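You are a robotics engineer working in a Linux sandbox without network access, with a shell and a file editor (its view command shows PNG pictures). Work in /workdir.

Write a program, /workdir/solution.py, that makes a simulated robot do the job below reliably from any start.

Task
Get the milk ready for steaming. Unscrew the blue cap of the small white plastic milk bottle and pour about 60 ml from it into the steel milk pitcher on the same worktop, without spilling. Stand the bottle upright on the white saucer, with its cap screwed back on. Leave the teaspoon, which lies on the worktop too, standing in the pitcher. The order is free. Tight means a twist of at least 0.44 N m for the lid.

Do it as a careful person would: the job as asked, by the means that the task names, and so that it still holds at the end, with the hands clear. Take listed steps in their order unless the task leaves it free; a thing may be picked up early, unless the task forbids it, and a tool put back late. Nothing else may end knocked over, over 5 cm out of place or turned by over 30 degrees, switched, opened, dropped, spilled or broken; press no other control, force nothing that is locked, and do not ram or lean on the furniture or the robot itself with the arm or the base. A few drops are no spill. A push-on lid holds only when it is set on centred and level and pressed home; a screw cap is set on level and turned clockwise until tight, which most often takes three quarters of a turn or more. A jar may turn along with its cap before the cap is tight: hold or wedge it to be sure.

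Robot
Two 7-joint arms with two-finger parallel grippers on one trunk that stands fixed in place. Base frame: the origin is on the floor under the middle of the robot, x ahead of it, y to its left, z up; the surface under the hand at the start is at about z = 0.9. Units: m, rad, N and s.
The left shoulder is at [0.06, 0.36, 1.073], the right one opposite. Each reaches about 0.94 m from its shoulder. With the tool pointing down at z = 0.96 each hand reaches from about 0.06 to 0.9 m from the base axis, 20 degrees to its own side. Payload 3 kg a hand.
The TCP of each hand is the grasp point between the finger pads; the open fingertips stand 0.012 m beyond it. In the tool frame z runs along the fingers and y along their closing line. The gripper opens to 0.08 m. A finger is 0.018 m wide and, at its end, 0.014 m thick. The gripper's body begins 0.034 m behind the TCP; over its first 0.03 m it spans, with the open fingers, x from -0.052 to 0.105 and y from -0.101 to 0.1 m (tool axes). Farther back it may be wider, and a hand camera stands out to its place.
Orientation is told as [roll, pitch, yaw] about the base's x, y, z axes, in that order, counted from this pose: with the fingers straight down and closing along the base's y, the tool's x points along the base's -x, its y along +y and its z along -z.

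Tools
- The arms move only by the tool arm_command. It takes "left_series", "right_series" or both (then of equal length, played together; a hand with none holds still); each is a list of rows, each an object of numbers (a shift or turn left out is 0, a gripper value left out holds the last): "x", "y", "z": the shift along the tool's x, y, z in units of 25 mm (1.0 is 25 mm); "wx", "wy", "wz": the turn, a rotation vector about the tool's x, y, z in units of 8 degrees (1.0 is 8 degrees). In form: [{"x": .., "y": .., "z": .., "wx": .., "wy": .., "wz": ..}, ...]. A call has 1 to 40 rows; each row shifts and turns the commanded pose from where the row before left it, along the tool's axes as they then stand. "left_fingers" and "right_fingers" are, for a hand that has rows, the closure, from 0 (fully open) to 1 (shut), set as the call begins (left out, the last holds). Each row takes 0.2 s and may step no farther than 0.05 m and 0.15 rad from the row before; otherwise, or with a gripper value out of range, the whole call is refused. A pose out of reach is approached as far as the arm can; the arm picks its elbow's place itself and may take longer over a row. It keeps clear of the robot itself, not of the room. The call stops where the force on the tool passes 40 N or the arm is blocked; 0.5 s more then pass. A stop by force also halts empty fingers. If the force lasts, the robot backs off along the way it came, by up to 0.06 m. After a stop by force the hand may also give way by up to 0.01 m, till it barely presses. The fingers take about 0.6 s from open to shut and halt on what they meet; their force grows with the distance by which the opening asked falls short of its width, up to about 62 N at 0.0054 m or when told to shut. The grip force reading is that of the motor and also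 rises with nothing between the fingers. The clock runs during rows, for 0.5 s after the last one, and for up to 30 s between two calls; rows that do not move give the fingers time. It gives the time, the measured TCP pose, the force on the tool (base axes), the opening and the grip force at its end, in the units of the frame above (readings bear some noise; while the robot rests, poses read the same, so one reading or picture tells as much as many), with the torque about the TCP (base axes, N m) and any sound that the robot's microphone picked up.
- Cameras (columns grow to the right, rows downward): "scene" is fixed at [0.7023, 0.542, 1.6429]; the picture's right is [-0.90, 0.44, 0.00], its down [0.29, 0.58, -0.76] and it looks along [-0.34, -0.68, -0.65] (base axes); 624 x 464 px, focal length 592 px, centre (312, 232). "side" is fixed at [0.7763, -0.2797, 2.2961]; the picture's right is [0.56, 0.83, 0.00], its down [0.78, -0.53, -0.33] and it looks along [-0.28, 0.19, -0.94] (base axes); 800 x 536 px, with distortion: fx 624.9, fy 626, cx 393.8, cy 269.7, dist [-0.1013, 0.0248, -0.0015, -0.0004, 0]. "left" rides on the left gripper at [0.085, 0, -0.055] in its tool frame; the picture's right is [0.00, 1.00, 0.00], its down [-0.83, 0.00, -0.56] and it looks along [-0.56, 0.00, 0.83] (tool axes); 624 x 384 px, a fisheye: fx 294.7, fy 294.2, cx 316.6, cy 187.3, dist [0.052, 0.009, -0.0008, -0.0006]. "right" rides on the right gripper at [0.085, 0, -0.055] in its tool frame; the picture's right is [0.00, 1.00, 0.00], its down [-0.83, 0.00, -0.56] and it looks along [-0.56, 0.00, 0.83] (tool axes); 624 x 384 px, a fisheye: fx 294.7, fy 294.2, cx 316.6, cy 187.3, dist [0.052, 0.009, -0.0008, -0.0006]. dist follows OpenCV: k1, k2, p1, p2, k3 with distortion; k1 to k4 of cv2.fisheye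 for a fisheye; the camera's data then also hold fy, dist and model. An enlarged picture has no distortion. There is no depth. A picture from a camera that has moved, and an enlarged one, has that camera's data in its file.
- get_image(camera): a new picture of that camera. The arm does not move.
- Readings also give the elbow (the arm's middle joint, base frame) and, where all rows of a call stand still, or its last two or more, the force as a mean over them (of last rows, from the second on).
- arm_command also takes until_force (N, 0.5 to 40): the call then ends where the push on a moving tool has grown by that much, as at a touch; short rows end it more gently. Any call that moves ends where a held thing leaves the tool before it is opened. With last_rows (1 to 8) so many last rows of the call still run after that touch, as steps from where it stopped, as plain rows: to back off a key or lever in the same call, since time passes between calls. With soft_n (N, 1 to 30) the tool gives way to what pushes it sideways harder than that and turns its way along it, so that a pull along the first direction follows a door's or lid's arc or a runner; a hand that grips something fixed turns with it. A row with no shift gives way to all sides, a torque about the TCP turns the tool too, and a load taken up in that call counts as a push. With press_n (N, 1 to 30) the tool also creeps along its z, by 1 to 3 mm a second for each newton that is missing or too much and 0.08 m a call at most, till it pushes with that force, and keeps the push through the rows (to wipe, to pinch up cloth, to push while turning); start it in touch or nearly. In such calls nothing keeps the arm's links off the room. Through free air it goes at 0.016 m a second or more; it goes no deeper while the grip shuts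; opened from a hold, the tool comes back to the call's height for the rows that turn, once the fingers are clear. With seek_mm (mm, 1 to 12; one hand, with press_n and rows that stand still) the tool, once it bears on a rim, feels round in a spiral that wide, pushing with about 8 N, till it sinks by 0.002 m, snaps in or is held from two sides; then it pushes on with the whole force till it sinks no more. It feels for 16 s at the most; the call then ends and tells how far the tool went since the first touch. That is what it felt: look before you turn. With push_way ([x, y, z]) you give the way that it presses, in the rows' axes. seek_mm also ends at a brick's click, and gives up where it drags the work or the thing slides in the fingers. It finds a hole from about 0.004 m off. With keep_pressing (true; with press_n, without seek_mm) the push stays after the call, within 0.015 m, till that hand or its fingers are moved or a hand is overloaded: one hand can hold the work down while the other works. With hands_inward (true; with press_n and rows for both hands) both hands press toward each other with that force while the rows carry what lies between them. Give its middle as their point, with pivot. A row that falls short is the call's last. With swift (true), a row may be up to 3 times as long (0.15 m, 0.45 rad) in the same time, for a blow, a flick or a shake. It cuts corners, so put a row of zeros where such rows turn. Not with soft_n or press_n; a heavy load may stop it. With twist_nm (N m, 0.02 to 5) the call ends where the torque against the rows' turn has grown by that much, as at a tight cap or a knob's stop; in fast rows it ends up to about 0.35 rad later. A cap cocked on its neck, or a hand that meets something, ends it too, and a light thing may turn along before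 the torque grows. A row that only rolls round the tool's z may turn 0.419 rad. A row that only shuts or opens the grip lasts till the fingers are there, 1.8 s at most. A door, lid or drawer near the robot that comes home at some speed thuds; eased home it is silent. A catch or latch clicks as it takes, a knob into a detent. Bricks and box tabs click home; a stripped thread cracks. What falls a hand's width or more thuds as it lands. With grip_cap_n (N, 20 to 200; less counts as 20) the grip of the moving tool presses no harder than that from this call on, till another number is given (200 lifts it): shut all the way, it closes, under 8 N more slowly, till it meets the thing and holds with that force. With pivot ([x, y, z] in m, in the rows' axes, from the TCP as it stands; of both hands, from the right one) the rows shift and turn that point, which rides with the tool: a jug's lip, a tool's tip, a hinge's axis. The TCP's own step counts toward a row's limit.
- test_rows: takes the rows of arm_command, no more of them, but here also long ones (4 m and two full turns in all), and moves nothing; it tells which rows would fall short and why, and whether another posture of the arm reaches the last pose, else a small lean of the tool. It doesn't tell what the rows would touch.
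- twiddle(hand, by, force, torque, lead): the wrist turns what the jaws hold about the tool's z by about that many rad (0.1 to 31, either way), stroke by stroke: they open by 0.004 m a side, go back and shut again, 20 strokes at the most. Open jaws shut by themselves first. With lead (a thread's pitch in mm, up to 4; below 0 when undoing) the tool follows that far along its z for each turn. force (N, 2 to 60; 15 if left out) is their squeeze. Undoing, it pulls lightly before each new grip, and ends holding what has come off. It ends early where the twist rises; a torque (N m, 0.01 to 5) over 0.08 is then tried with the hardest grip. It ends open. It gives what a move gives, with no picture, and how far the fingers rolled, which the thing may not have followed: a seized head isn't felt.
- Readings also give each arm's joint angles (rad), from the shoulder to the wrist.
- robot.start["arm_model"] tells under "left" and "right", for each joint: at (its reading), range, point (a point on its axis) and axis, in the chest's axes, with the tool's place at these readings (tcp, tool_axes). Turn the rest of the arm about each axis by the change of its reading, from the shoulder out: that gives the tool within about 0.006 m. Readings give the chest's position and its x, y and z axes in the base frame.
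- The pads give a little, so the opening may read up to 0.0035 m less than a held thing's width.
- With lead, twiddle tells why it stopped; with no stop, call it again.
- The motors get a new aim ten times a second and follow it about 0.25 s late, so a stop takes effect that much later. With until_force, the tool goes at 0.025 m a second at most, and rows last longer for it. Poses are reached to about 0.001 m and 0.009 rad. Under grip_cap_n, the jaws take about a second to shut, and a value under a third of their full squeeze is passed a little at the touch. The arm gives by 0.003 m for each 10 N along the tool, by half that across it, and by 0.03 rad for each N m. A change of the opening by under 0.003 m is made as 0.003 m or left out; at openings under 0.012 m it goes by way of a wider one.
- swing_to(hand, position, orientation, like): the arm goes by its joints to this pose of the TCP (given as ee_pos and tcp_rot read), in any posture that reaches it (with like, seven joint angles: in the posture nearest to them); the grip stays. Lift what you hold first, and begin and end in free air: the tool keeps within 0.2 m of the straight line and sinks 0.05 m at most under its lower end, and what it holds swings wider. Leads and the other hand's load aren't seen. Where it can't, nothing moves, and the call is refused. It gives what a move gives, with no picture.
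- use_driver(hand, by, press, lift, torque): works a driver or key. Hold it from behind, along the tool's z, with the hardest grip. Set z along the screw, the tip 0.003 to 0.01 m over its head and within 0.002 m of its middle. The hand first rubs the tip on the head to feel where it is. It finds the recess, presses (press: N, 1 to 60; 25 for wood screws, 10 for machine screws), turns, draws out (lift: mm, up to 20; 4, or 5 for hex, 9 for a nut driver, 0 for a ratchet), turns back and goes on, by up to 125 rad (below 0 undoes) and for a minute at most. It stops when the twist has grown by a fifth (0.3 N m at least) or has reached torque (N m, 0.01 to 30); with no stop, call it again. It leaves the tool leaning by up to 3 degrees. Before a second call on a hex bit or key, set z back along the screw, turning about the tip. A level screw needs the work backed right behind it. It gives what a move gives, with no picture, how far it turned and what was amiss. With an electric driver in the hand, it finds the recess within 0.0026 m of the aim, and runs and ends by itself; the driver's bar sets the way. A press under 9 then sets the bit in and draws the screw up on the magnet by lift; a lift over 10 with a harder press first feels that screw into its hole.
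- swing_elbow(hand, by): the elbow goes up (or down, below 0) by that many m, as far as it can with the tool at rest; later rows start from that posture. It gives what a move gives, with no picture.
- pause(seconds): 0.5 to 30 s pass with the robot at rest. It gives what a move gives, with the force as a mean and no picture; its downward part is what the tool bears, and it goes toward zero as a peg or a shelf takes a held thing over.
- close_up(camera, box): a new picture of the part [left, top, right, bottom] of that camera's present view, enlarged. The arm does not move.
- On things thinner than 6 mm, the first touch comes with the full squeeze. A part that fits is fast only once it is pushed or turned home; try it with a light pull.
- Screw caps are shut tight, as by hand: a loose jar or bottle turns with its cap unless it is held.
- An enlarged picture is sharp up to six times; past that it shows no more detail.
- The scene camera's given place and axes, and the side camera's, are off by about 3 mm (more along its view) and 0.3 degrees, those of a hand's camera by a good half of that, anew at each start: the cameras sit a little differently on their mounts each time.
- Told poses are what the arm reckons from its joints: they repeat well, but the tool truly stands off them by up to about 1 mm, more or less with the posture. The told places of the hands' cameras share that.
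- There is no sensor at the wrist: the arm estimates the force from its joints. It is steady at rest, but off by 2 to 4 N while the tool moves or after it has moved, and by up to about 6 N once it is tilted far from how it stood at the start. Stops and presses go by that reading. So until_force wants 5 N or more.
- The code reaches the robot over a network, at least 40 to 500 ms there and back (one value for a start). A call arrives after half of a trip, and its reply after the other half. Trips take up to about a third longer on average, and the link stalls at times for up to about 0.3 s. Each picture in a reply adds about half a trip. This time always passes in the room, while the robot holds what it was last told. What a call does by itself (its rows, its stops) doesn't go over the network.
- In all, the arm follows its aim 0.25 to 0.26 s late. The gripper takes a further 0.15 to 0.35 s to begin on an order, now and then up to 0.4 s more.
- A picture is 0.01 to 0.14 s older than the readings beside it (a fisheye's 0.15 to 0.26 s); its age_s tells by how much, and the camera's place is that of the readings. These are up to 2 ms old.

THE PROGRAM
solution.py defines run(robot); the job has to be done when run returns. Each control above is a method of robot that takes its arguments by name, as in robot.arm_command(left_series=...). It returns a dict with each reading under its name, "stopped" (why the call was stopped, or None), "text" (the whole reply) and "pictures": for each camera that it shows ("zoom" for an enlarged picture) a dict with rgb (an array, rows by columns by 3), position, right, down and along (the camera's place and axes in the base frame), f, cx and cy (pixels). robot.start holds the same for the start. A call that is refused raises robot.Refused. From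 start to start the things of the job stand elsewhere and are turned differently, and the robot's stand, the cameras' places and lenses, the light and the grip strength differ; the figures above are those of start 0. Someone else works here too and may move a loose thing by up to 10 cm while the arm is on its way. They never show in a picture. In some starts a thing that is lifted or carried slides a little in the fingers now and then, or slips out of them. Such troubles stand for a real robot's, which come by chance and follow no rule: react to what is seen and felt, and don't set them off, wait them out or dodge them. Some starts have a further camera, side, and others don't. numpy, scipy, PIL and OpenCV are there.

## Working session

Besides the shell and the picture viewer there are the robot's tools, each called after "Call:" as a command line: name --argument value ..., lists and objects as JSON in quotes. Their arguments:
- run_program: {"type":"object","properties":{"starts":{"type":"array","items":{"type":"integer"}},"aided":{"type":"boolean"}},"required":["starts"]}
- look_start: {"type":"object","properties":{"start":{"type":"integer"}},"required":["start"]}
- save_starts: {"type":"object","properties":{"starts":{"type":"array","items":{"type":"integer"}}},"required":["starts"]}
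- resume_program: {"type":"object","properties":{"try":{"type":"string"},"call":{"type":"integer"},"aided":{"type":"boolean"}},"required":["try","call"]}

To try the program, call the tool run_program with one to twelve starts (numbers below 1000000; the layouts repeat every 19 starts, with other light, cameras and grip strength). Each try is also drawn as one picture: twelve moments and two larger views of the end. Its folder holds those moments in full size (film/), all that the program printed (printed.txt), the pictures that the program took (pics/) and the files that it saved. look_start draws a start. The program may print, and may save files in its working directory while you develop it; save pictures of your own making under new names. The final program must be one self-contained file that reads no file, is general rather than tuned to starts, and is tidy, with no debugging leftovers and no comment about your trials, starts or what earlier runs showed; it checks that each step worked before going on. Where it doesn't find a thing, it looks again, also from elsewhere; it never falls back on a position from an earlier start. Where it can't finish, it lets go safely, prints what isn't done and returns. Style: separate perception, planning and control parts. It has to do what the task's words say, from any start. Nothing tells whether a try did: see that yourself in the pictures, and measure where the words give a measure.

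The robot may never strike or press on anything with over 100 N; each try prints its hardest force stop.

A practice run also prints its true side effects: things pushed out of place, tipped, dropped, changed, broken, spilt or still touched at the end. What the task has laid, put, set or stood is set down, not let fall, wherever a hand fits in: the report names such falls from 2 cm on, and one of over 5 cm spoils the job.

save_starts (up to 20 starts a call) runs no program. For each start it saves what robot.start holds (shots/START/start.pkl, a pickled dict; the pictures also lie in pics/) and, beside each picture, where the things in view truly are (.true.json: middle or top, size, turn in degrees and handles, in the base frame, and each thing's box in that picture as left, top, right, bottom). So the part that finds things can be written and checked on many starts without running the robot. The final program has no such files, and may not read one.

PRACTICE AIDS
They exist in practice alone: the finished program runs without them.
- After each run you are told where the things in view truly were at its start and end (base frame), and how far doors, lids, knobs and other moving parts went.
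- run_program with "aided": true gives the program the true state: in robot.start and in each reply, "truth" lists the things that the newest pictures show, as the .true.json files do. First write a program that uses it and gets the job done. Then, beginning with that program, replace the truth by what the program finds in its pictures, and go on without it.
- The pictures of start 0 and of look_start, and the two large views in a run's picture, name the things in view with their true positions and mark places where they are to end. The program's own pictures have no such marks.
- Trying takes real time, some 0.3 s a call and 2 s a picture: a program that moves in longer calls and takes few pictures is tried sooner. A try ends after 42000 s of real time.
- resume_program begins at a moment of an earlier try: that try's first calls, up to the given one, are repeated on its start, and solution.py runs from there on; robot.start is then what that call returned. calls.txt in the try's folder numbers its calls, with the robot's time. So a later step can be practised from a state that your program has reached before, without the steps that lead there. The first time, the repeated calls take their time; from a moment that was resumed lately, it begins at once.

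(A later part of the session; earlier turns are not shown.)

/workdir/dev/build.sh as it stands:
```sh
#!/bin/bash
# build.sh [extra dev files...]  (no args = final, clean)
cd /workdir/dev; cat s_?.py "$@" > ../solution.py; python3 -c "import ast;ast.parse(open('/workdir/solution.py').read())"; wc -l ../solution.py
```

```bash
cd /workdir/runs/025_start31016; grep "choose\|TROUBLE\|T teaspoon\|STOP\|contrast" log.txt | cut -c1-200; cd /workdir/dev; ls -la s_?.py; grep -n "check_arrival\|onward" s_?.py | cut -c1-170
```

```text
      T teaspoon [0.863, 0.18, 0.907] -118.0 0
   choose ('left', array([ 0.812 ,  0.1808,  0.9154, -2.9446,  0.    ,  0.3491]), 6.02, 4) 4.1 s
   choose ('left', array([ 0.7444,  0.2074,  1.2   , -0.2195,  0.    ,  0.    ]), 0.38, 1) 0.3 s
   choose ('left', array([ 0.8138,  0.2003,  0.9149, -0.1441,  0.    , -0.2618]), 4.62, 4) 3.4 s
186 t=331.8 rake_spoon arm_command {until_force: 5.0, left: 16} | l [0.8874, 0.1893, 0.9135] [-0.005, -0.263, -0.169] F[0.2, -1.4, 1.2] g0.0 45.0 el[0.37, 0.28, 1.15] | STOP stopped in row 16 (left ha
      T teaspoon [0.801, 0.193, 0.907] -94.0 18
   choose ('left', array([ 0.7418,  0.2069,  1.2   , -0.221 ,  0.    ,  0.    ]), 0.09, 1) 0.9 s
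   choose ('left', array([0.803 , 0.2242, 0.9158, 1.4988, 0.    , 0.4887]), 6.7, 3) 0.4 s
   choose ('left', array([0.803 , 0.2242, 0.9158, 1.4988, 0.    , 0.4887]), 6.7, 3) 0.2 s
206 t=371.6 fetch_spoon/lift_spoon arm_command {until_force: 5.0, left: 16} | l [0.8003, 0.227, 0.9145] [0.002, 0.487, 1.501] F[-0.9, -1.9, 1.7] g0.0221 0.0 el[0.35, 0.31, 1.22] | STOP stopped in row 
      T teaspoon [0.799, 0.194, 0.907] -91.0 18
      T teaspoon [0.799, 0.194, 0.935] -91.0 18
   choose ('left', array([ 0.5379, -0.0617,  1.0043, -1.7834, -0.    , -0.925 ]), 4.26, 3) 1.1 s
   choose ('left', array([ 0.5337, -0.0808,  1.1278, -1.7834, -0.    , -0.925 ]), 16.41, 4) 1.9 s
      T teaspoon [0.49, 0.102, 0.958] 127.0 19
      T teaspoon [0.533, -0.084, 1.093] 95.0 83
   choose ('right', array([ 0.3936, -0.1169,  1.2558,  0.311 ,  0.    , -0.2793]), 5.68, 1) 0.6 s
      T teaspoon [0.538, -0.065, 0.984] 93.0 83
219 t=407.1 attempt/stand_spoon arm_command {until_force: 5.0, left: 14} | l [0.5391, -0.0608, 1.0075] [0.003, -0.925, -1.785] F[-1.7, -3.4, 0.4] g0.006 58.5 el[0.18, 0.25, 1.35] | STOP stopped in row
      T teaspoon [0.538, -0.064, 0.973] 93.0 83
      T teaspoon [0.534, -0.08, 0.968] 81.0 68
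   choose ('left', array([ 0.5378, -0.0688,  1.2   , -0.7313,  0.    ,  0.    ]), 0.0, 1) 0.2 s
   contrast 1.7961693
-rw-r--r-- 1 agent agent  4039 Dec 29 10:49 s_a.py
-rw-r--r-- 1 agent agent  8197 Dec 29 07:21 s_b.py
-rw-r--r-- 1 agent agent 15243 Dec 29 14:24 s_c.py
-rw-r--r-- 1 agent agent 29461 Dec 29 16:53 s_d.py
-rw-r--r-- 1 agent agent  6725 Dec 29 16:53 s_e.py
-rw-r--r-- 1 agent agent 30314 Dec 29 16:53 s_f.py
s_d.py:206:    `route` leads to the first of the poses; `onward` are poses that have to stay in reach after the last."""
s_d.py:211:        self.route, self.onward = [], []
s_d.py:266:            traced = arm.trace(joints, path + densely(path[-1:] + option.onward)[1:])
s_d.py:301:                         onward=option.poses[1:])
s_d.py:338:    def cap_grasps(self, hand, name, onward):
s_d.py:341:        height, pitch = {'bottle': (CAP_GRASP, self.cap_pitch(hand, place, *onward) or 0), 'cap': (0.0135, 0)}[name]
s_e.py:88:    def check_arrival(self, hand, goal, stopped, slack=0.006):
s_e.py:95:        self.check_arrival(hand, poses[-1], self.play({hand: self.eased(hand, list(poses), pace) + [poses[-1]]}))
s_e.py:110:        self.check_arrival(hand, goal, stopped, 0.01)
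s_f.py:142:            if body.can_follow(option.hand, option.route + option.poses[1:] + option.onward):
s_f.py:226:    def lift(self, name, hand, *onward):
s_f.py:229:        option = self.approach(name, lambda: self.planner.cap_grasps(hand, name, onward), hand)
s_f.py:252:    def bring_bottle(self, hand, *onward):
s_f.py:261:            self.put_aside(other(hand), onward[0])
s_f.py:264:            self.lift('bottle', hand, *onward)
s_f.py:453:        def tip(onward):
s_f.py:454:            tilts.extend(onward)
s_f.py:455:            if body.play({'right': [np.array([np.interp(tilt, TILTS, each) for each in poses.T]) for tilt in onward]}):
```

```bash
cd /workdir/dev; ./build.sh wrap.py; python3 names.py | head -3; (timeout 560 python3 mock.py 'range(0,19,2)' > out/f1.txt 2>&1 &  timeout 560 python3 mock.py 'range(1,19,2)' > out/f2.txt 2>&1; wait); cat out/f1.txt out/f2.txt | cut -c1-260
```

```text
1951 ../solution.py
undefined set()
unused ['resumed', '__getattr__'] []
self? {'__dict__'}
0 t=412 {'bottle': [0.84, 0.28], 'cap': [0.0, 1.0], 'spoon': [0.27, 0.52]}
     {'arm-things': (0.048, 'attempt/stand_spoon/go')}
2 t=418 {'bottle': [0.54, 0.6], 'cap': [0.0, 0.8], 'spoon': [0.03, 0.43]}
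     {'crowd': (-6.823, 'attempt/stand_spoon')}
4 t=396 {'bottle': [0.69, 0.52], 'cap': [0.0, 0.73], 'spoon': [0.04, 0.47]}
     {}
6 t=415 {'bottle': [0.65, 0.44], 'cap': [0.0, 1.07], 'spoon': [0.11, 0.48]}
     {'cost': (-10.511, 'attempt/pour/choose')}
8 t=470 {'bottle': [0.94, 0.52], 'cap': [0.0, 0.93], 'spoon': [0.59, 0.45]}
     {}
10 t=364 {'bottle': [0.39, 0.4], 'cap': [0.0, 1.07], 'spoon': [0.1, 0.45]}
     {'arm-things': (0.044, 'stand_spoon/fetch_spoon/lift_spoon')}
12 t=399 {'bottle': [0.86, 0.52], 'cap': [0.0, 0.91], 'spoon': [0.03, 0.47]}
     {}
14 t=472 {'bottle': [0.86, 0.28], 'cap': [0.0, 0.84], 'spoon': [0.62, 0.49]}
     {}
16 t=464 {'bottle': [0.49, 0.36], 'cap': [0.0, 1.11], 'spoon': [0.77, 0.46]}
     {}
18 t=422 {'bottle': [0.63, 0.52], 'cap': [0.0, 0.87], 'spoon': [0.17, 0.46]}
     {}
1 t=405 {'bottle': [0.77, 0.29], 'cap': [0.0, 0.86], 'spoon': [0.04, 0.46]}
     {}
3 t=366 {'bottle': [0.5, 0.27], 'cap': [0.0, 0.78], 'spoon': [0.11, 0.48]}
     {}
5 t=411 {'bottle': [0.7, 0.52], 'cap': [0.0, 1.13], 'spoon': [0.17, 0.49]}
     {}
7 t=456 {'bottle': [0.55, 0.43], 'cap': [0.0, 0.97], 'spoon': [0.54, 0.49]}
     {'things': (0.005, 'fetch_spoon/put_aside/go')}
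9 t=452 {'bottle': [0.48, 1.1], 'cap': [0.0, 0.83], 'spoon': [0.03, 0.68]}
     {'crowd': (-22.956, 'open_bottle/bring_bottle/lift'), 'cost': (-35.831, 'lift/approach/choose')}
11 t=411 {'bottle': [0.89, 0.52], 'cap': [0.0, 0.89], 'spoon': [0.11, 0.49]}
     {}
13 t=426 {'bottle': [0.24, 0.54], 'cap': [0.0, 0.78], 'spoon': [0.35, 1.13]}
     {}
15 t=473 {'bottle': [0.45, 0.43], 'cap': [0.0, 0.88], 'spoon': [0.14, 1.04]}
     {}
17 t=407 {'bottle': [0.41, 0.45], 'cap': [0.0, 1.09], 'spoon': [0.03, 0.42]}
     {}
```

Call:
run_program --starts '[40002,40003,40008,40009,40010,40011,39995,39997,40004,40005,40007,40013]'

```text
start 40002: the program ran to its end; ended at 405 s after 220 calls; force stops 0; side effects: none; picture: runs/026_start40002/film.png
truly, at the start (base frame, m): milk bottle middle [0.46, -0.177, 0.976], turned -138.0 degrees; milk pitcher middle [0.581, 0.136, 0.948], turned 29.0 degrees; saucer middle [0.77, -0.132, 0.909], turned -69.0 degrees; teaspoon middle [0.892, 0.211, 0.907], turned 70.0 degrees; lid middle [0.46, -0.177, 1.048], turned -138.0 degrees; steam wand middle [0.571, 0.425, 1.104], turned to 42.0 degrees (shut 0.0, open 65.0); power button middle [0.595, 0.506, 1.164], slid to -0.0 (shut 0.0, open 0.002); chocolate syrup lid middle [0.388, -0.434, 1.104], turned to 163.0 degrees (shut 0.0, open 165.0); espresso button middle [0.621, 0.517, 1.164], slid to -0.0 (shut 0.0, open 0.002); long coffee button middle [0.646, 0.529, 1.164], slid to -0.0 (shut 0.0, open 0.002); steam dial middle [0.637, 0.515, 1.123], turned to 0.0 degrees (shut 0.0, open -60.0); stemmed glass middle [0.455, -0.365, 0.981], turned 90.0 degrees; syrup cap middle [0.453, -0.569, 1.202], turned 130.0 degrees; rinse button middle [0.671,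 0.541, 1.164], slid to -0.0 (shut 0.0, open 0.002); shot glass middle [0.611, -0.409, 0.934], turned 20.0 degrees; chocolate syrup bottle middle [0.407, -0.473, 1.003], turned 116.0 degrees
truly, at the end (base frame, m): milk bottle middle [0.77, -0.132, 0.987], turned 169.0 degrees; milk pitcher middle [0.581, 0.136, 0.948], turned 29.0 degrees; saucer middle [0.77, -0.132, 0.909], turned -69.0 degrees; teaspoon middle [0.6, 0.134, 0.967], turned 118.0 degrees; syrup cap middle [0.453, -0.569, 1.202], turned 130.0 degrees; chocolate syrup lid middle [0.388, -0.434, 1.104], turned to 163.0 degrees (shut 0.0, open 165.0); power button middle [0.595, 0.506, 1.164], slid to -0.0 (shut 0.0, open 0.002); hopper lid middle [0.56, 0.706, 1.222], turned 25.0 degrees; espresso button middle [0.621, 0.517, 1.164], slid to -0.0 (shut 0.0, open 0.002); steam wand middle [0.571, 0.425, 1.104], turned to 42.0 degrees (shut 0.0, open 65.0); long coffee button middle [0.646, 0.529, 1.164], slid to -0.0 (shut 0.0, open 0.002); syrup bottle middle [0.453, -0.569, 1.054], turned 130.0 degrees; steam dial middle [0.637, 0.515, 1.123], turned to 0.0 degrees (shut 0.0, open -60.0); rinse button middle [0.671, 0.541, 1.164], slid to -0.0 (shut 0.0, open 0.002); chocolate syrup bottle middle [0.407, -0.473, 1.003], turned 116.0 degrees; coffee bean bag middle [0.577, -0.665, 1.002]
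truly, parts that move: steam wand turns from 0 (shut) to 65 (open) degrees: 42 at the start, 42 to 42 on the way, 42 at the end; power button slides from 0 (shut) to 2 (open) mm: -0 at the start, -0 to -0 on the way, -0 at the end; chocolate syrup lid turns from 0 (shut) to 165 (open) degrees: 163 at the start, 163 to 163 on the way, 163 at the end; espresso button slides from 0 (shut) to 2 (open) mm: -0 at the start, -0 to -0 on the way, -0 at the end; long coffee button slides from 0 (shut) to 2 (open) mm: -0 at the start, -0 to -0 on the way, -0 at the end; steam dial turns from 0 (shut) to -60 (open) degrees: 0 at the start, 0 to 0 on the way, 0 at the end; rinse button slides from 0 (shut) to 2 (open) mm: -0 at the start, -0 to -0 on the way, -0 at the end

start 40003: the program ran to its end; ended at 429 s after 219 calls; force stops 0; side effects: none; picture: runs/026_start40003/film.png
truly, at the start (base frame, m): milk bottle middle [0.403, -0.24, 0.976], turned -176.0 degrees; milk pitcher middle [0.543, -0.085, 0.948], turned 113.0 degrees; saucer middle [0.714, -0.177, 0.909], turned 90.0 degrees; teaspoon middle [0.863, 0.18, 0.907], turned -118.0 degrees; lid middle [0.403, -0.24, 1.048], turned -176.0 degrees; chocolate syrup lid middle [0.338, -0.484, 1.104], turned to 163.0 degrees (shut 0.0, open 165.0); syrup cap middle [0.403, -0.619, 1.202], turned 130.0 degrees; stemmed glass middle [0.405, -0.415, 0.981], turned 90.0 degrees; shot glass middle [0.561, -0.459, 0.934], turned 20.0 degrees; steam wand middle [0.521, 0.375, 1.104], turned to 42.0 degrees (shut 0.0, open 65.0); shot glass middle [0.513, -0.53, 0.934], turned 130.0 degrees; chocolate syrup bottle middle [0.357, -0.523, 1.003], turned 116.0 degrees; syrup bottle middle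 [0.403, -0.619, 1.054], turned 130.0 degrees; power button middle [0.545, 0.455, 1.164], slid to -0.0 (shut 0.0, open 0.002); espresso button middle [0.571, 0.467, 1.164], slid to -0.0 (shut 0.0, open 0.002); sprinkle dish middle [0.538, -0.612, 0.923], turned 90.0 degrees
truly, at the end (base frame, m): milk bottle middle [0.714, -0.177, 0.987], turned 140.0 degrees; milk pitcher middle [0.543, -0.085, 0.948], turned 113.0 degrees; saucer middle [0.714, -0.177, 0.909], turned 90.0 degrees; teaspoon middle [0.54, -0.059, 0.968], turned -112.0 degrees; syrup cap middle [0.403, -0.619, 1.202], turned 130.0 degrees; hopper lid middle [0.51, 0.656, 1.222], turned 25.0 degrees; chocolate syrup lid middle [0.338, -0.484, 1.104], turned to 163.0 degrees (shut 0.0, open 165.0); power button middle [0.545, 0.455, 1.164], slid to -0.0 (shut 0.0, open 0.002); espresso button middle [0.571, 0.467, 1.164], slid to -0.0 (shut 0.0, open 0.002); long coffee button middle [0.596, 0.479, 1.164], slid to -0.0 (shut 0.0, open 0.002); rinse button middle [0.622, 0.49, 1.164], slid to -0.0 (shut 0.0, open 0.002); steam wand middle [0.521, 0.375, 1.104], turned to 42.0 degrees (shut 0.0, open 65.0); steam dial middle [0.587, 0.465, 1.123], turned to 0.0 degrees (shut 0.0, open -60.0); syrup bottle middle [0.403, -0.619, 1.054], turned 130.0 degrees; coffee machine middle [0.528, 0.593, 1.063], turned 25.0 degrees; chocolate syrup bottle middle [0.357, -0.523, 1.003], turned 116.0 degrees
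truly, parts that move: chocolate syrup lid turns from 0 (shut) to 165 (open) degrees: 163 at the start, 163 to 163 on the way, 163 at the end; steam wand turns from 0 (shut) to 65 (open) degrees: 42 at the start, 42 to 42 on the way, 42 at the end; power button slides from 0 (shut) to 2 (open) mm: -0 at the start, -0 to -0 on the way, -0 at the end; espresso button slides from 0 (shut) to 2 (open) mm: -0 at the start, -0 to -0 on the way, -0 at the end; long coffee button slides from 0 (shut) to 2 (open) mm: -0 at the start, -0 to -0 on the way, -0 at the end; steam dial turns from 0 (shut) to -60 (open) degrees: 0 at the start, 0 to 0 on the way, 0 at the end; rinse button slides from 0 (shut) to 2 (open) mm: -0 at the start, -0 to -0 on the way, -0 at the end

start 40008: the program ran to its end; ended at 397 s after 206 calls; force stops 0; side effects: none; picture: runs/026_start40008/film.png
truly, at the start (base frame, m): milk bottle middle [0.396, -0.109, 0.976], turned -170.0 degrees; milk pitcher middle [0.526, 0.114, 0.948], turned -123.0 degrees; saucer middle [0.59, -0.063, 0.909], turned 86.0 degrees; teaspoon middle [0.677, 0.125, 0.907], turned 44.0 degrees; steam wand middle [0.471, 0.375, 1.104], turned to 42.0 degrees (shut 0.0, open 65.0); lid middle [0.396, -0.109, 1.048], turned -170.0 degrees; espresso button middle [0.521, 0.467, 1.164], slid to -0.0 (shut 0.0, open 0.002); long coffee button middle [0.546, 0.479, 1.164], slid to -0.0 (shut 0.0, open 0.002); power button middle [0.495, 0.455, 1.164], slid to -0.0 (shut 0.0, open 0.002); rinse button middle [0.572, 0.49, 1.164], slid to -0.0 (shut 0.0, open 0.002); steam dial middle [0.537, 0.465, 1.123], turned to 0.0 degrees (shut 0.0, open -60.0); drip grid middle [0.556, 0.423, 0.932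], turned 25.0 degrees; stemmed glass middle [0.355, -0.415, 0.981], turned 90.0 degrees; chocolate syrup lid middle [0.288, -0.484, 1.104], turned to 163.0 degrees (shut 0.0, open 165.0); drip tray middle [0.543, 0.451, 0.916], turned 25.0 degrees; grounds drawer middle [0.563, 0.585, 1.0], turned 25.0 degrees
truly, at the end (base frame, m): milk bottle middle [0.59, -0.063, 0.987], turned 156.0 degrees; milk pitcher middle [0.526, 0.114, 0.948], turned -123.0 degrees; saucer middle [0.59, -0.063, 0.909], turned 86.0 degrees; teaspoon middle [0.506, 0.1, 0.968], turned 13.0 degrees; syrup cap middle [0.353, -0.619, 1.202], turned 130.0 degrees; hopper lid middle [0.46, 0.656, 1.222], turned 25.0 degrees; power button middle [0.495, 0.455, 1.164], slid to -0.0 (shut 0.0, open 0.002); espresso button middle [0.521, 0.467, 1.164], slid to -0.0 (shut 0.0, open 0.002); long coffee button middle [0.546, 0.479, 1.164], slid to -0.0 (shut 0.0, open 0.002); chocolate syrup lid middle [0.288, -0.484, 1.104], turned to 163.0 degrees (shut 0.0, open 165.0); rinse button middle [0.572, 0.49, 1.164], slid to -0.0 (shut 0.0, open 0.002); steam dial middle [0.537, 0.465, 1.123], turned to 0.0 degrees (shut 0.0, open -60.0); steam wand middle [0.471, 0.375, 1.104], turned to 42.0 degrees (shut 0.0, open 65.0); syrup bottle middle [0.353, -0.619, 1.054], turned 130.0 degrees; coffee machine middle [0.478, 0.593, 1.063], turned 25.0 degrees; chocolate syrup bottle middle [0.307, -0.523, 1.003], turned 116.0 degrees
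truly, parts that move: steam wand turns from 0 (shut) to 65 (open) degrees: 42 at the start, 42 to 42 on the way, 42 at the end; espresso button slides from 0 (shut) to 2 (open) mm: -0 at the start, -0 to -0 on the way, -0 at the end; long coffee button slides from 0 (shut) to 2 (open) mm: -0 at the start, -0 to -0 on the way, -0 at the end; power button slides from 0 (shut) to 2 (open) mm: -0 at the start, -0 to -0 on the way, -0 at the end; rinse button slides from 0 (shut) to 2 (open) mm: -0 at the start, -0 to -0 on the way, -0 at the end; steam dial turns from 0 (shut) to -60 (open) degrees: 0 at the start, 0 to 0 on the way, 0 at the end; chocolate syrup lid turns from 0 (shut) to 165 (open) degrees: 163 at the start, 163 to 163 on the way, 163 at the end; top island drawer slides from 0 (shut) to 420 (open) mm: 0 at the start, 0 to 0 on the way, 0 at the end
Trouble: the left hand did not get where it was sent (stopped in row 5 (left hand): the held thing left the tool; the commanded pose is now the measured one)

start 40009: the program ran to its end; ended at 512 s after 275 calls; force stops 0; side effects: none; picture: runs/026_start40009/film.png
truly, at the start (base frame, m): milk bottle middle [0.436, -0.166, 0.976], turned 88.0 degrees; milk pitcher middle [0.387, 0.159, 0.948], turned 111.0 degrees; saucer middle [0.69, -0.126, 0.909], turned 7.0 degrees; teaspoon middle [0.872, 0.172, 0.907], turned -52.0 degrees; steam wand middle [0.521, 0.375, 1.104], turned to 42.0 degrees (shut 0.0, open 65.0); lid middle [0.436, -0.166, 1.048], turned 88.0 degrees; power button middle [0.545, 0.455, 1.164], slid to -0.0 (shut 0.0, open 0.002); espresso button middle [0.571, 0.467, 1.164], slid to -0.0 (shut 0.0, open 0.002); steam dial middle [0.587, 0.465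, 1.123], turned to 0.0 degrees (shut 0.0, open -60.0); long coffee button middle [0.596, 0.479, 1.164], slid to -0.0 (shut 0.0, open 0.002); rinse button middle [0.622, 0.49, 1.164], slid to -0.0 (shut 0.0, open 0.002); chocolate syrup lid middle [0.338, -0.484, 1.104], turned to 163.0 degrees (shut 0.0, open 165.0); stemmed glass middle [0.405, -0.415, 0.981], turned 90.0 degrees; drip grid middle [0.606, 0.423, 0.932], turned 25.0 degrees; water tank middle [0.464, 0.555, 1.0], turned 25.0 degrees; drip tray middle [0.593, 0.451, 0.916], turned 25.0 degrees
truly, at the end (base frame, m): milk bottle middle [0.69, -0.126, 0.987], turned 32.0 degrees; milk pitcher middle [0.387, 0.159, 0.948], turned 111.0 degrees; saucer middle [0.69, -0.126, 0.909], turned 7.0 degrees; teaspoon middle [0.381, 0.185, 0.968], turned -102.0 degrees; syrup cap middle [0.403, -0.619, 1.202], turned 130.0 degrees; hopper lid middle [0.51, 0.656, 1.222], turned 25.0 degrees; chocolate syrup lid middle [0.338, -0.484, 1.104], turned to 163.0 degrees (shut 0.0, open 165.0); power button middle [0.545, 0.455, 1.164], slid to -0.0 (shut 0.0, open 0.002); espresso button middle [0.571, 0.467, 1.164], slid to -0.0 (shut 0.0, open 0.002); long coffee button middle [0.596, 0.479, 1.164], slid to -0.0 (shut 0.0, open 0.002); rinse button middle [0.622, 0.49, 1.164], slid to -0.0 (shut 0.0, open 0.002); steam wand middle [0.521, 0.375, 1.104], turned to 42.0 degrees (shut 0.0, open 65.0); steam dial middle [0.587, 0.465, 1.123], turned to 0.0 degrees (shut 0.0, open -60.0); syrup bottle middle [0.403, -0.619, 1.054], turned 130.0 degrees; coffee machine middle [0.528, 0.593, 1.063], turned 25.0 degrees; chocolate syrup bottle middle [0.357, -0.523, 1.003], turned 116.0 degrees
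truly, parts that move: steam wand turns from 0 (shut) to 65 (open) degrees: 42 at the start, 42 to 42 on the way, 42 at the end; power button slides from 0 (shut) to 2 (open) mm: -0 at the start, -0 to -0 on the way, -0 at the end; espresso button slides from 0 (shut) to 2 (open) mm: -0 at the start, -0 to -0 on the way, -0 at the end; steam dial turns from 0 (shut) to -60 (open) degrees: 0 at the start, 0 to 0 on the way, 0 at the end; long coffee button slides from 0 (shut) to 2 (open) mm: -0 at the start, -0 to -0 on the way, -0 at the end; rinse button slides from 0 (shut) to 2 (open) mm: -0 at the start, -0 to -0 on the way, -0 at the end; chocolate syrup lid turns from 0 (shut) to 165 (open) degrees: 163 at the start, 163 to 163 on the way, 163 at the end; top island drawer slides from 0 (shut) to 420 (open) mm: 0 at the start, 0 to 0 on the way, 0 at the end
Trouble: the left hand did not get where it was sent (stopped in row 8 (left hand): the held thing left the tool; the commanded pose is now the measured one)

start 40010: the program ran to its end; ended at 483 s after 215 calls; force stops 0; side effects: none; picture: runs/026_start40010/film.png
truly, at the start (base frame, m): milk bottle middle [0.613, -0.058, 0.976], turned -8.0 degrees; milk pitcher middle [0.516, 0.103, 0.948], turned 52.0 degrees; saucer middle [0.74, -0.07, 0.909], turned -103.0 degrees; teaspoon middle [0.78, 0.141, 0.907], turned 167.0 degrees; lid middle [0.613, -0.058, 1.048], turned -8.0 degrees; steam wand middle [0.571, 0.375, 1.104], turned to 42.0 degrees (shut 0.0, open 65.0); power button middle [0.595, 0.455, 1.164], slid to -0.0 (shut 0.0, open 0.002); espresso button middle [0.621, 0.467, 1.164], slid to -0.0 (shut 0.0, open 0.002); long coffee button middle [0.646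, 0.479, 1.164], slid to -0.0 (shut 0.0, open 0.002); steam dial middle [0.637, 0.465, 1.123], turned to 0.0 degrees (shut 0.0, open -60.0); rinse button middle [0.672, 0.49, 1.164], slid to -0.0 (shut 0.0, open 0.002); chocolate syrup lid middle [0.388, -0.484, 1.104], turned to 163.0 degrees (shut 0.0, open 165.0); stemmed glass middle [0.455, -0.415, 0.981], turned 90.0 degrees
truly, at the end (base frame, m): milk bottle middle [0.74, -0.07, 0.987], turned -85.0 degrees; milk pitcher middle [0.516, 0.103, 0.948], turned 52.0 degrees; saucer middle [0.74, -0.07, 0.909], turned -103.0 degrees; teaspoon middle [0.536, 0.122, 0.968], turned -153.0 degrees; syrup cap middle [0.453, -0.619, 1.202], turned 130.0 degrees; chocolate syrup lid middle [0.388, -0.484, 1.104], turned to 163.0 degrees (shut 0.0, open 165.0); hopper lid middle [0.56, 0.656, 1.222], turned 25.0 degrees; power button middle [0.595, 0.455, 1.164], slid to -0.0 (shut 0.0, open 0.002); espresso button middle [0.621, 0.467, 1.164], slid to -0.0 (shut 0.0, open 0.002); long coffee button middle [0.646, 0.479, 1.164], slid to -0.0 (shut 0.0, open 0.002); syrup bottle middle [0.453, -0.619, 1.054], turned 130.0 degrees; steam wand middle [0.571, 0.375, 1.104], turned to 42.0 degrees (shut 0.0, open 65.0); rinse button middle [0.672, 0.49, 1.164], slid to -0.0 (shut 0.0, open 0.002); steam dial middle [0.637, 0.465, 1.123], turned to 0.0 degrees (shut 0.0, open -60.0); chocolate syrup bottle middle [0.407, -0.523, 1.003], turned 116.0 degrees; coffee machine middle [0.578, 0.593, 1.063], turned 25.0 degrees
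truly, parts that move: steam wand turns from 0 (shut) to 65 (open) degrees: 42 at the start, 42 to 42 on the way, 42 at the end; power button slides from 0 (shut) to 2 (open) mm: -0 at the start, -0 to -0 on the way, -0 at the end; espresso button slides from 0 (shut) to 2 (open) mm: -0 at the start, -0 to -0 on the way, -0 at the end; long coffee button slides from 0 (shut) to 2 (open) mm: -0 at the start, -0 to -0 on the way, -0 at the end; steam dial turns from 0 (shut) to -60 (open) degrees: 0 at the start, 0 to 0 on the way, 0 at the end; rinse button slides from 0 (shut) to 2 (open) mm: -0 at the start, -0 to -0 on the way, -0 at the end; chocolate syrup lid turns from 0 (shut) to 165 (open) degrees: 163 at the start, 163 to 163 on the way, 163 at the end

start 40011: the program ran to its end; ended at 505 s after 232 calls; force stops 0; side effects: none; picture: runs/026_start40011/film.png
truly, at the start (base frame, m): milk bottle middle [0.553, -0.094, 0.976], turned -108.0 degrees; milk pitcher middle [0.438, 0.192, 0.948], turned 124.0 degrees; saucer middle [0.695, -0.093, 0.909], turned -69.0 degrees; teaspoon middle [0.9, 0.065, 0.907], turned 165.0 degrees; steam wand middle [0.571, 0.375, 1.104], turned to 42.0 degrees (shut 0.0, open 65.0); lid middle [0.553, -0.094, 1.048], turned -109.0 degrees; power button middle [0.595, 0.455, 1.164], slid to -0.0 (shut 0.0, open 0.002); espresso button middle [0.621, 0.467, 1.164], slid to -0.0 (shut 0.0, open 0.002); long coffee button middle [0.646, 0.479, 1.164], slid to -0.0 (shut 0.0, open 0.002); steam dial middle [0.637, 0.465, 1.123], turned to 0.0 degrees (shut 0.0, open -60.0); rinse button middle [0.672, 0.49, 1.164], slid to -0.0 (shut 0.0, open 0.002); chocolate syrup lid middle [0.388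, -0.484, 1.104], turned to 163.0 degrees (shut 0.0, open 165.0); stemmed glass middle [0.455, -0.415, 0.981], turned 90.0 degrees; drip grid middle [0.656, 0.423, 0.932], turned 25.0 degrees; shot glass middle [0.611, -0.459, 0.934], turned 20.0 degrees; chocolate syrup bottle middle [0.407, -0.523, 1.003], turned 116.0 degrees
truly, at the end (base frame, m): milk bottle middle [0.695, -0.093, 0.987], turned 118.0 degrees; milk pitcher middle [0.438, 0.192, 0.948], turned 124.0 degrees; saucer middle [0.695, -0.093, 0.909], turned -69.0 degrees; teaspoon middle [0.438, 0.212, 0.968], turned -143.0 degrees; syrup cap middle [0.453, -0.619, 1.202], turned 130.0 degrees; chocolate syrup lid middle [0.388, -0.484, 1.104], turned to 163.0 degrees (shut 0.0, open 165.0); hopper lid middle [0.56, 0.656, 1.222], turned 25.0 degrees; power button middle [0.595, 0.455, 1.164], slid to -0.0 (shut 0.0, open 0.002); espresso button middle [0.621, 0.467, 1.164], slid to -0.0 (shut 0.0, open 0.002); long coffee button middle [0.646, 0.479, 1.164], slid to -0.0 (shut 0.0, open 0.002); steam wand middle [0.571, 0.375, 1.104], turned to 42.0 degrees (shut 0.0, open 65.0); syrup bottle middle [0.453, -0.619, 1.054], turned 130.0 degrees; rinse button middle [0.672, 0.49, 1.164], slid to -0.0 (shut 0.0, open 0.002); steam dial middle [0.637, 0.465, 1.123], turned to 0.0 degrees (shut 0.0, open -60.0); chocolate syrup bottle middle [0.407, -0.523, 1.003], turned 116.0 degrees; coffee machine middle [0.578, 0.593, 1.063], turned 25.0 degrees
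truly, parts that move: steam wand turns from 0 (shut) to 65 (open) degrees: 42 at the start, 42 to 42 on the way, 42 at the end; power button slides from 0 (shut) to 2 (open) mm: -0 at the start, -0 to -0 on the way, -0 at the end; espresso button slides from 0 (shut) to 2 (open) mm: -0 at the start, -0 to -0 on the way, -0 at the end; long coffee button slides from 0 (shut) to 2 (open) mm: -0 at the start, -0 to -0 on the way, -0 at the end; steam dial turns from 0 (shut) to -60 (open) degrees: 0 at the start, 0 to 0 on the way, 0 at the end; rinse button slides from 0 (shut) to 2 (open) mm: -0 at the start, -0 to -0 on the way, -0 at the end; chocolate syrup lid turns from 0 (shut) to 165 (open) degrees: 163 at the start, 163 to 163 on the way, 163 at the end; top island drawer slides from 0 (shut) to 420 (open) mm: 0 at the start, 0 to 0 on the way, 0 at the end

start 39995: the program ran to its end; ended at 502 s after 237 calls; force stops 0; side effects: none; picture: runs/026_start39995/film.png
truly, at the start (base frame, m): milk bottle middle [0.46, -0.156, 0.976], turned -157.0 degrees; milk pitcher middle [0.346, -0.009, 0.948], turned -156.0 degrees; saucer middle [0.659, -0.163, 0.909], turned 23.0 degrees; teaspoon middle [0.736, -0.018, 0.907], turned -20.0 degrees; lid middle [0.46, -0.156, 1.048], turned -158.0 degrees; steam wand middle [0.471, 0.325, 1.104], turned to 42.0 degrees (shut 0.0, open 65.0); power button middle [0.495, 0.405, 1.164], slid to -0.0 (shut 0.0, open 0.002); espresso button middle [0.521, 0.417, 1.164], slid to -0.0 (shut 0.0, open 0.002); long coffee button middle [0.546, 0.429, 1.164], slid to -0.0 (shut 0.0, open 0.002); steam dial middle [0.537, 0.415, 1.123], turned to 0.0 degrees (shut 0.0, open -60.0); rinse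 button middle [0.572, 0.44, 1.164], slid to -0.0 (shut 0.0, open 0.002); stemmed glass middle [0.355, -0.465, 0.981], turned 90.0 degrees; shot glass middle [0.511, -0.509, 0.934], turned 20.0 degrees; chocolate syrup lid middle [0.288, -0.534, 1.104], turned to 163.0 degrees (shut 0.0, open 165.0); syrup cap middle [0.353, -0.669, 1.202], turned 130.0 degrees; shot glass middle [0.463, -0.58, 0.934], turned 130.0 degrees
truly, at the end (base frame, m): milk bottle middle [0.659, -0.163, 0.987], turned 145.0 degrees; milk pitcher middle [0.346, -0.009, 0.948], turned -156.0 degrees; saucer middle [0.659, -0.163, 0.909], turned 23.0 degrees; teaspoon middle [0.329, -0.011, 0.965], turned -42.0 degrees; syrup cap middle [0.353, -0.669, 1.202], turned 130.0 degrees; hopper lid middle [0.46, 0.606, 1.222], turned 25.0 degrees; power button middle [0.495, 0.405, 1.164], slid to -0.0 (shut 0.0, open 0.002); espresso button middle [0.521, 0.417, 1.164], slid to -0.0 (shut 0.0, open 0.002); long coffee button middle [0.546, 0.429, 1.164], slid to -0.0 (shut 0.0, open 0.002); chocolate syrup lid middle [0.288, -0.534, 1.104], turned to 163.0 degrees (shut 0.0, open 165.0); rinse button middle [0.572, 0.44, 1.164], slid to -0.0 (shut 0.0, open 0.002); steam dial middle [0.537, 0.415, 1.123], turned to 0.0 degrees (shut 0.0, open -60.0); steam wand middle [0.471, 0.325, 1.104], turned to 42.0 degrees (shut 0.0, open 65.0); coffee machine middle [0.478, 0.543, 1.063], turned 25.0 degrees; syrup bottle middle [0.353, -0.669, 1.054], turned 130.0 degrees; chocolate syrup bottle middle [0.307, -0.573, 1.003], turned 116.0 degrees
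truly, parts that move: steam wand turns from 0 (shut) to 65 (open) degrees: 42 at the start, 42 to 42 on the way, 42 at the end; power button slides from 0 (shut) to 2 (open) mm: -0 at the start, -0 to -0 on the way, -0 at the end; espresso button slides from 0 (shut) to 2 (open) mm: -0 at the start, -0 to -0 on the way, -0 at the end; long coffee button slides from 0 (shut) to 2 (open) mm: -0 at the start, -0 to -0 on the way, -0 at the end; steam dial turns from 0 (shut) to -60 (open) degrees: 0 at the start, 0 to 0 on the way, 0 at the end; rinse button slides from 0 (shut) to 2 (open) mm: -0 at the start, -0 to -0 on the way, -0 at the end; chocolate syrup lid turns from 0 (shut) to 165 (open) degrees: 163 at the start, 163 to 163 on the way, 163 at the end; top island drawer slides from 0 (shut) to 420 (open) mm: 0 at the start, 0 to 0 on the way, 0 at the end
Trouble: no clear way was found
Trouble: the right hand did not get where it was sent (stopped in row 11 (right hand): the held thing left the tool; the commanded pose is now the measured one)

start 39997: the program ran to its end; ended at 400 s after 195 calls; force stops 0; side effects: none; picture: runs/026_start39997/film.png
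truly, at the start (base frame, m): milk bottle middle [0.404, -0.239, 0.976], turned 164.0 degrees; milk pitcher middle [0.447, 0.121, 0.948], turned -36.0 degrees; saucer middle [0.719, -0.112, 0.909], turned 5.0 degrees; teaspoon middle [0.568, 0.13, 0.907], turned -85.0 degrees; lid middle [0.404, -0.239, 1.048], turned 164.0 degrees; chocolate syrup lid middle [0.338, -0.484, 1.104], turned to 163.0 degrees (shut 0.0, open 165.0); stemmed glass middle [0.405, -0.415, 0.981], turned 90.0 degrees; syrup cap middle [0.403, -0.619, 1.202], turned 130.0 degrees; steam wand middle [0.521, 0.375, 1.104], turned to 42.0 degrees (shut 0.0, open 65.0); chocolate syrup bottle middle [0.357, -0.523, 1.003], turned 116.0 degrees; shot glass middle [0.561, -0.459, 0.934], turned 20.0 degrees; shot glass middle [0.513, -0.53, 0.934], turned 130.0 degrees; syrup bottle middle [0.403, -0.619, 1.054], turned 130.0 degrees; power button middle [0.545, 0.455, 1.164], slid to -0.0 (shut 0.0, open 0.002); espresso button middle [0.571, 0.467, 1.164], slid to -0.0 (shut 0.0, open 0.002); steam dial middle [0.587, 0.465, 1.123], turned to 0.0 degrees (shut 0.0, open -60.0)
truly, at the end (base frame, m): milk bottle middle [0.719, -0.112, 0.987], turned 118.0 degrees; milk pitcher middle [0.447, 0.121, 0.948], turned -36.0 degrees; saucer middle [0.719, -0.112, 0.909], turned 5.0 degrees; teaspoon middle [0.459, 0.123, 0.967], turned -91.0 degrees; syrup cap middle [0.403, -0.619, 1.202], turned 130.0 degrees; hopper lid middle [0.51, 0.656, 1.222], turned 25.0 degrees; chocolate syrup lid middle [0.338, -0.484, 1.104], turned to 163.0 degrees (shut 0.0, open 165.0); power button middle [0.545, 0.455, 1.164], slid to -0.0 (shut 0.0, open 0.002); espresso button middle [0.571, 0.467, 1.164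], slid to -0.0 (shut 0.0, open 0.002); long coffee button middle [0.596, 0.479, 1.164], slid to -0.0 (shut 0.0, open 0.002); rinse button middle [0.622, 0.49, 1.164], slid to -0.0 (shut 0.0, open 0.002); steam wand middle [0.521, 0.375, 1.104], turned to 42.0 degrees (shut 0.0, open 65.0); steam dial middle [0.587, 0.465, 1.123], turned to 0.0 degrees (shut 0.0, open -60.0); syrup bottle middle [0.403, -0.619, 1.054], turned 130.0 degrees; coffee machine middle [0.528, 0.593, 1.063], turned 25.0 degrees; chocolate syrup bottle middle [0.357, -0.523, 1.003], turned 116.0 degrees
truly, parts that move: chocolate syrup lid turns from 0 (shut) to 165 (open) degrees: 163 at the start, 163 to 163 on the way, 163 at the end; steam wand turns from 0 (shut) to 65 (open) degrees: 42 at the start, 42 to 42 on the way, 42 at the end; power button slides from 0 (shut) to 2 (open) mm: -0 at the start, -0 to -0 on the way, -0 at the end; espresso button slides from 0 (shut) to 2 (open) mm: -0 at the start, -0 to -0 on the way, -0 at the end; steam dial turns from 0 (shut) to -60 (open) degrees: 0 at the start, 0 to 0 on the way, 0 at the end; long coffee button slides from 0 (shut) to 2 (open) mm: -0 at the start, -0 to -0 on the way, -0 at the end; rinse button slides from 0 (shut) to 2 (open) mm: -0 at the start, -0 to -0 on the way, -0 at the end

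start 40004: the program ran to its end; ended at 413 s after 224 calls; force stops 0; side effects: none; picture: runs/026_start40004/film.png
truly, at the start (base frame, m): milk bottle middle [0.466, -0.132, 0.976], turned -86.0 degrees; milk pitcher middle [0.532, 0.04, 0.948], turned 150.0 degrees; saucer middle [0.735, -0.116, 0.909], turned 135.0 degrees; teaspoon middle [0.699, 0.195, 0.907], turned -150.0 degrees; lid middle [0.466, -0.132, 1.048], turned -86.0 degrees; steam wand middle [0.521, 0.425, 1.104], turned to 42.0 degrees (shut 0.0, open 65.0); chocolate syrup lid middle [0.338, -0.434, 1.104], turned to 163.0 degrees (shut 0.0, open 165.0); stemmed glass middle [0.405, -0.365, 0.981], turned 90.0 degrees; syrup cap middle [0.403, -0.569, 1.202], turned 130.0 degrees; power button middle [0.545, 0.505, 1.164], slid to -0.0 (shut 0.0, open 0.002); espresso button middle [0.571, 0.517, 1.164], slid to -0.0 (shut 0.0, open 0.002); steam dial middle [0.587, 0.515, 1.123], turned to 0.0 degrees (shut 0.0, open -60.0); long coffee button middle [0.596, 0.529, 1.164], slid to -0.0 (shut 0.0, open 0.002); rinse button middle [0.621, 0.541, 1.164], slid to -0.0 (shut 0.0, open 0.002); chocolate syrup bottle middle [0.357, -0.473, 1.003], turned 116.0 degrees; shot glass middle [0.561, -0.409, 0.934], turned 20.0 degrees
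truly, at the end (base frame, m): milk bottle middle [0.735, -0.116, 0.987], turned 153.0 degrees; milk pitcher middle [0.532, 0.04, 0.948], turned 150.0 degrees; saucer middle [0.735, -0.116, 0.909], turned 135.0 degrees; teaspoon middle [0.521, 0.038, 0.968], turned 103.0 degrees; syrup cap middle [0.403, -0.569, 1.202], turned 130.0 degrees; power button middle [0.545, 0.505, 1.164], slid to -0.0 (shut 0.0, open 0.002); chocolate syrup lid middle [0.338, -0.434, 1.104], turned to 163.0 degrees (shut 0.0, open 165.0); espresso button middle [0.571, 0.517, 1.164], slid to -0.0 (shut 0.0, open 0.002); hopper lid middle [0.51, 0.706, 1.222], turned 25.0 degrees; long coffee button middle [0.596, 0.529, 1.164], slid to -0.0 (shut 0.0, open 0.002); steam wand middle [0.521, 0.425, 1.104], turned to 42.0 degrees (shut 0.0, open 65.0); rinse button middle [0.621, 0.541, 1.164], slid to -0.0 (shut 0.0, open 0.002); steam dial middle [0.587, 0.515, 1.123], turned to 0.0 degrees (shut 0.0, open -60.0); syrup bottle middle [0.403, -0.569, 1.054], turned 130.0 degrees; chocolate syrup bottle middle [0.357, -0.473, 1.003], turned 116.0 degrees; coffee bean bag middle [0.527, -0.665, 1.002]
truly, parts that move: steam wand turns from 0 (shut) to 65 (open) degrees: 42 at the start, 42 to 42 on the way, 42 at the end; chocolate syrup lid turns from 0 (shut) to 165 (open) degrees: 163 at the start, 163 to 163 on the way, 163 at the end; power button slides from 0 (shut) to 2 (open) mm: -0 at the start, -0 to -0 on the way, -0 at the end; espresso button slides from 0 (shut) to 2 (open) mm: -0 at the start, -0 to -0 on the way, -0 at the end; steam dial turns from 0 (shut) to -60 (open) degrees: 0 at the start, 0 to 0 on the way, 0 at the end; long coffee button slides from 0 (shut)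 to 2 (open) mm: -0 at the start, -0 to -0 on the way, -0 at the end; rinse button slides from 0 (shut) to 2 (open) mm: -0 at the start, -0 to -0 on the way, -0 at the end; top island drawer slides from 0 (shut) to 420 (open) mm: 0 at the start, 0 to 0 on the way, 0 at the end

start 40005: the program ran to its end; ended at 382 s after 195 calls; force stops 0; side effects: none; picture: runs/026_start40005/film.png
truly, at the start (base frame, m): milk bottle middle [0.421, -0.175, 0.976], turned 50.0 degrees; milk pitcher middle [0.352, 0.053, 0.948], turned 105.0 degrees; saucer middle [0.696, -0.012, 0.909], turned 88.0 degrees; teaspoon middle [0.573, 0.096, 0.907], turned 62.0 degrees; chocolate syrup lid middle [0.338, -0.434, 1.104], turned to 163.0 degrees (shut 0.0, open 165.0); syrup cap middle [0.403, -0.569, 1.202], turned 130.0 degrees; lid middle [0.421, -0.175, 1.048], turned 50.0 degrees; stemmed glass middle [0.405, -0.365, 0.981], turned 90.0 degrees; shot glass middle [0.561, -0.409, 0.934], turned 20.0 degrees; chocolate syrup bottle middle [0.357, -0.473, 1.003], turned 116.0 degrees; shot glass middle [0.513, -0.48, 0.934], turned 130.0 degrees; syrup bottle middle [0.403, -0.569, 1.054], turned 130.0 degrees; steam wand middle [0.521, 0.425, 1.104], turned to 42.0 degrees (shut 0.0, open 65.0); power button middle [0.545, 0.505, 1.164], slid to -0.0 (shut 0.0, open 0.002); sprinkle dish middle [0.538, -0.562, 0.923], turned 90.0 degrees; espresso button middle [0.571, 0.517, 1.164], slid to -0.0 (shut 0.0, open 0.002)
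truly, at the end (base frame, m): milk bottle middle [0.696, -0.012, 0.987], turned 18.0 degrees; milk pitcher middle [0.352, 0.053, 0.948], turned 105.0 degrees; saucer middle [0.696, -0.012, 0.909], turned 87.0 degrees; teaspoon middle [0.342, 0.059, 0.967], turned 56.0 degrees; syrup cap middle [0.403, -0.569, 1.202], turned 130.0 degrees; power button middle [0.545, 0.505, 1.164], slid to -0.0 (shut 0.0, open 0.002); chocolate syrup lid middle [0.338, -0.434, 1.104], turned to 163.0 degrees (shut 0.0, open 165.0); steam wand middle [0.521, 0.425, 1.104], turned to 42.0 degrees (shut 0.0, open 65.0); steam dial middle [0.587, 0.515, 1.123], turned to 0.0 degrees (shut 0.0, open -60.0); syrup bottle middle [0.403, -0.569, 1.054], turned 130.0 degrees; chocolate syrup bottle middle [0.357, -0.473, 1.003], turned 116.0 degrees; coffee bean bag middle [0.527, -0.665, 1.002]; coffee machine middle [0.528, 0.643, 1.063], turned 25.0 degrees; stemmed glass middle [0.405, -0.365, 0.981], turned 90.0 degrees; water tank middle [0.464, 0.605, 1.0], turned 25.0 degrees
truly, parts that move: chocolate syrup lid turns from 0 (shut) to 165 (open) degrees: 163 at the start, 163 to 163 on the way, 163 at the end; steam wand turns from 0 (shut) to 65 (open) degrees: 42 at the start, 42 to 42 on the way, 42 at the end; power button slides from 0 (shut) to 2 (open) mm: -0 at the start, -0 to -0 on the way, -0 at the end; espresso button slides from 0 (shut) to 2 (open) mm: -0 at the start, -0 to -0 on the way, -0 at the end; long coffee button slides from 0 (shut) to 2 (open) mm: -0 at the start, -0 to -0 on the way, -0 at the end; steam dial turns from 0 (shut) to -60 (open) degrees: 0 at the start, 0 to 0 on the way, 0 at the end; top island drawer slides from 0 (shut) to 420 (open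) mm: 0 at the start, 0 to 0 on the way, 0 at the end; middle island drawer slides from 0 (shut) to 420 (open) mm: 0 at the start, 0 to 0 on the way, 0 at the end
Trouble: the left hand did not get where it was sent (stopped in row 5 (left hand): the held thing left the tool; the commanded pose is now the measured one)

start 40007: the program ran to its end; ended at 416 s after 199 calls; force stops 0; side effects: none; picture: runs/026_start40007/film.png
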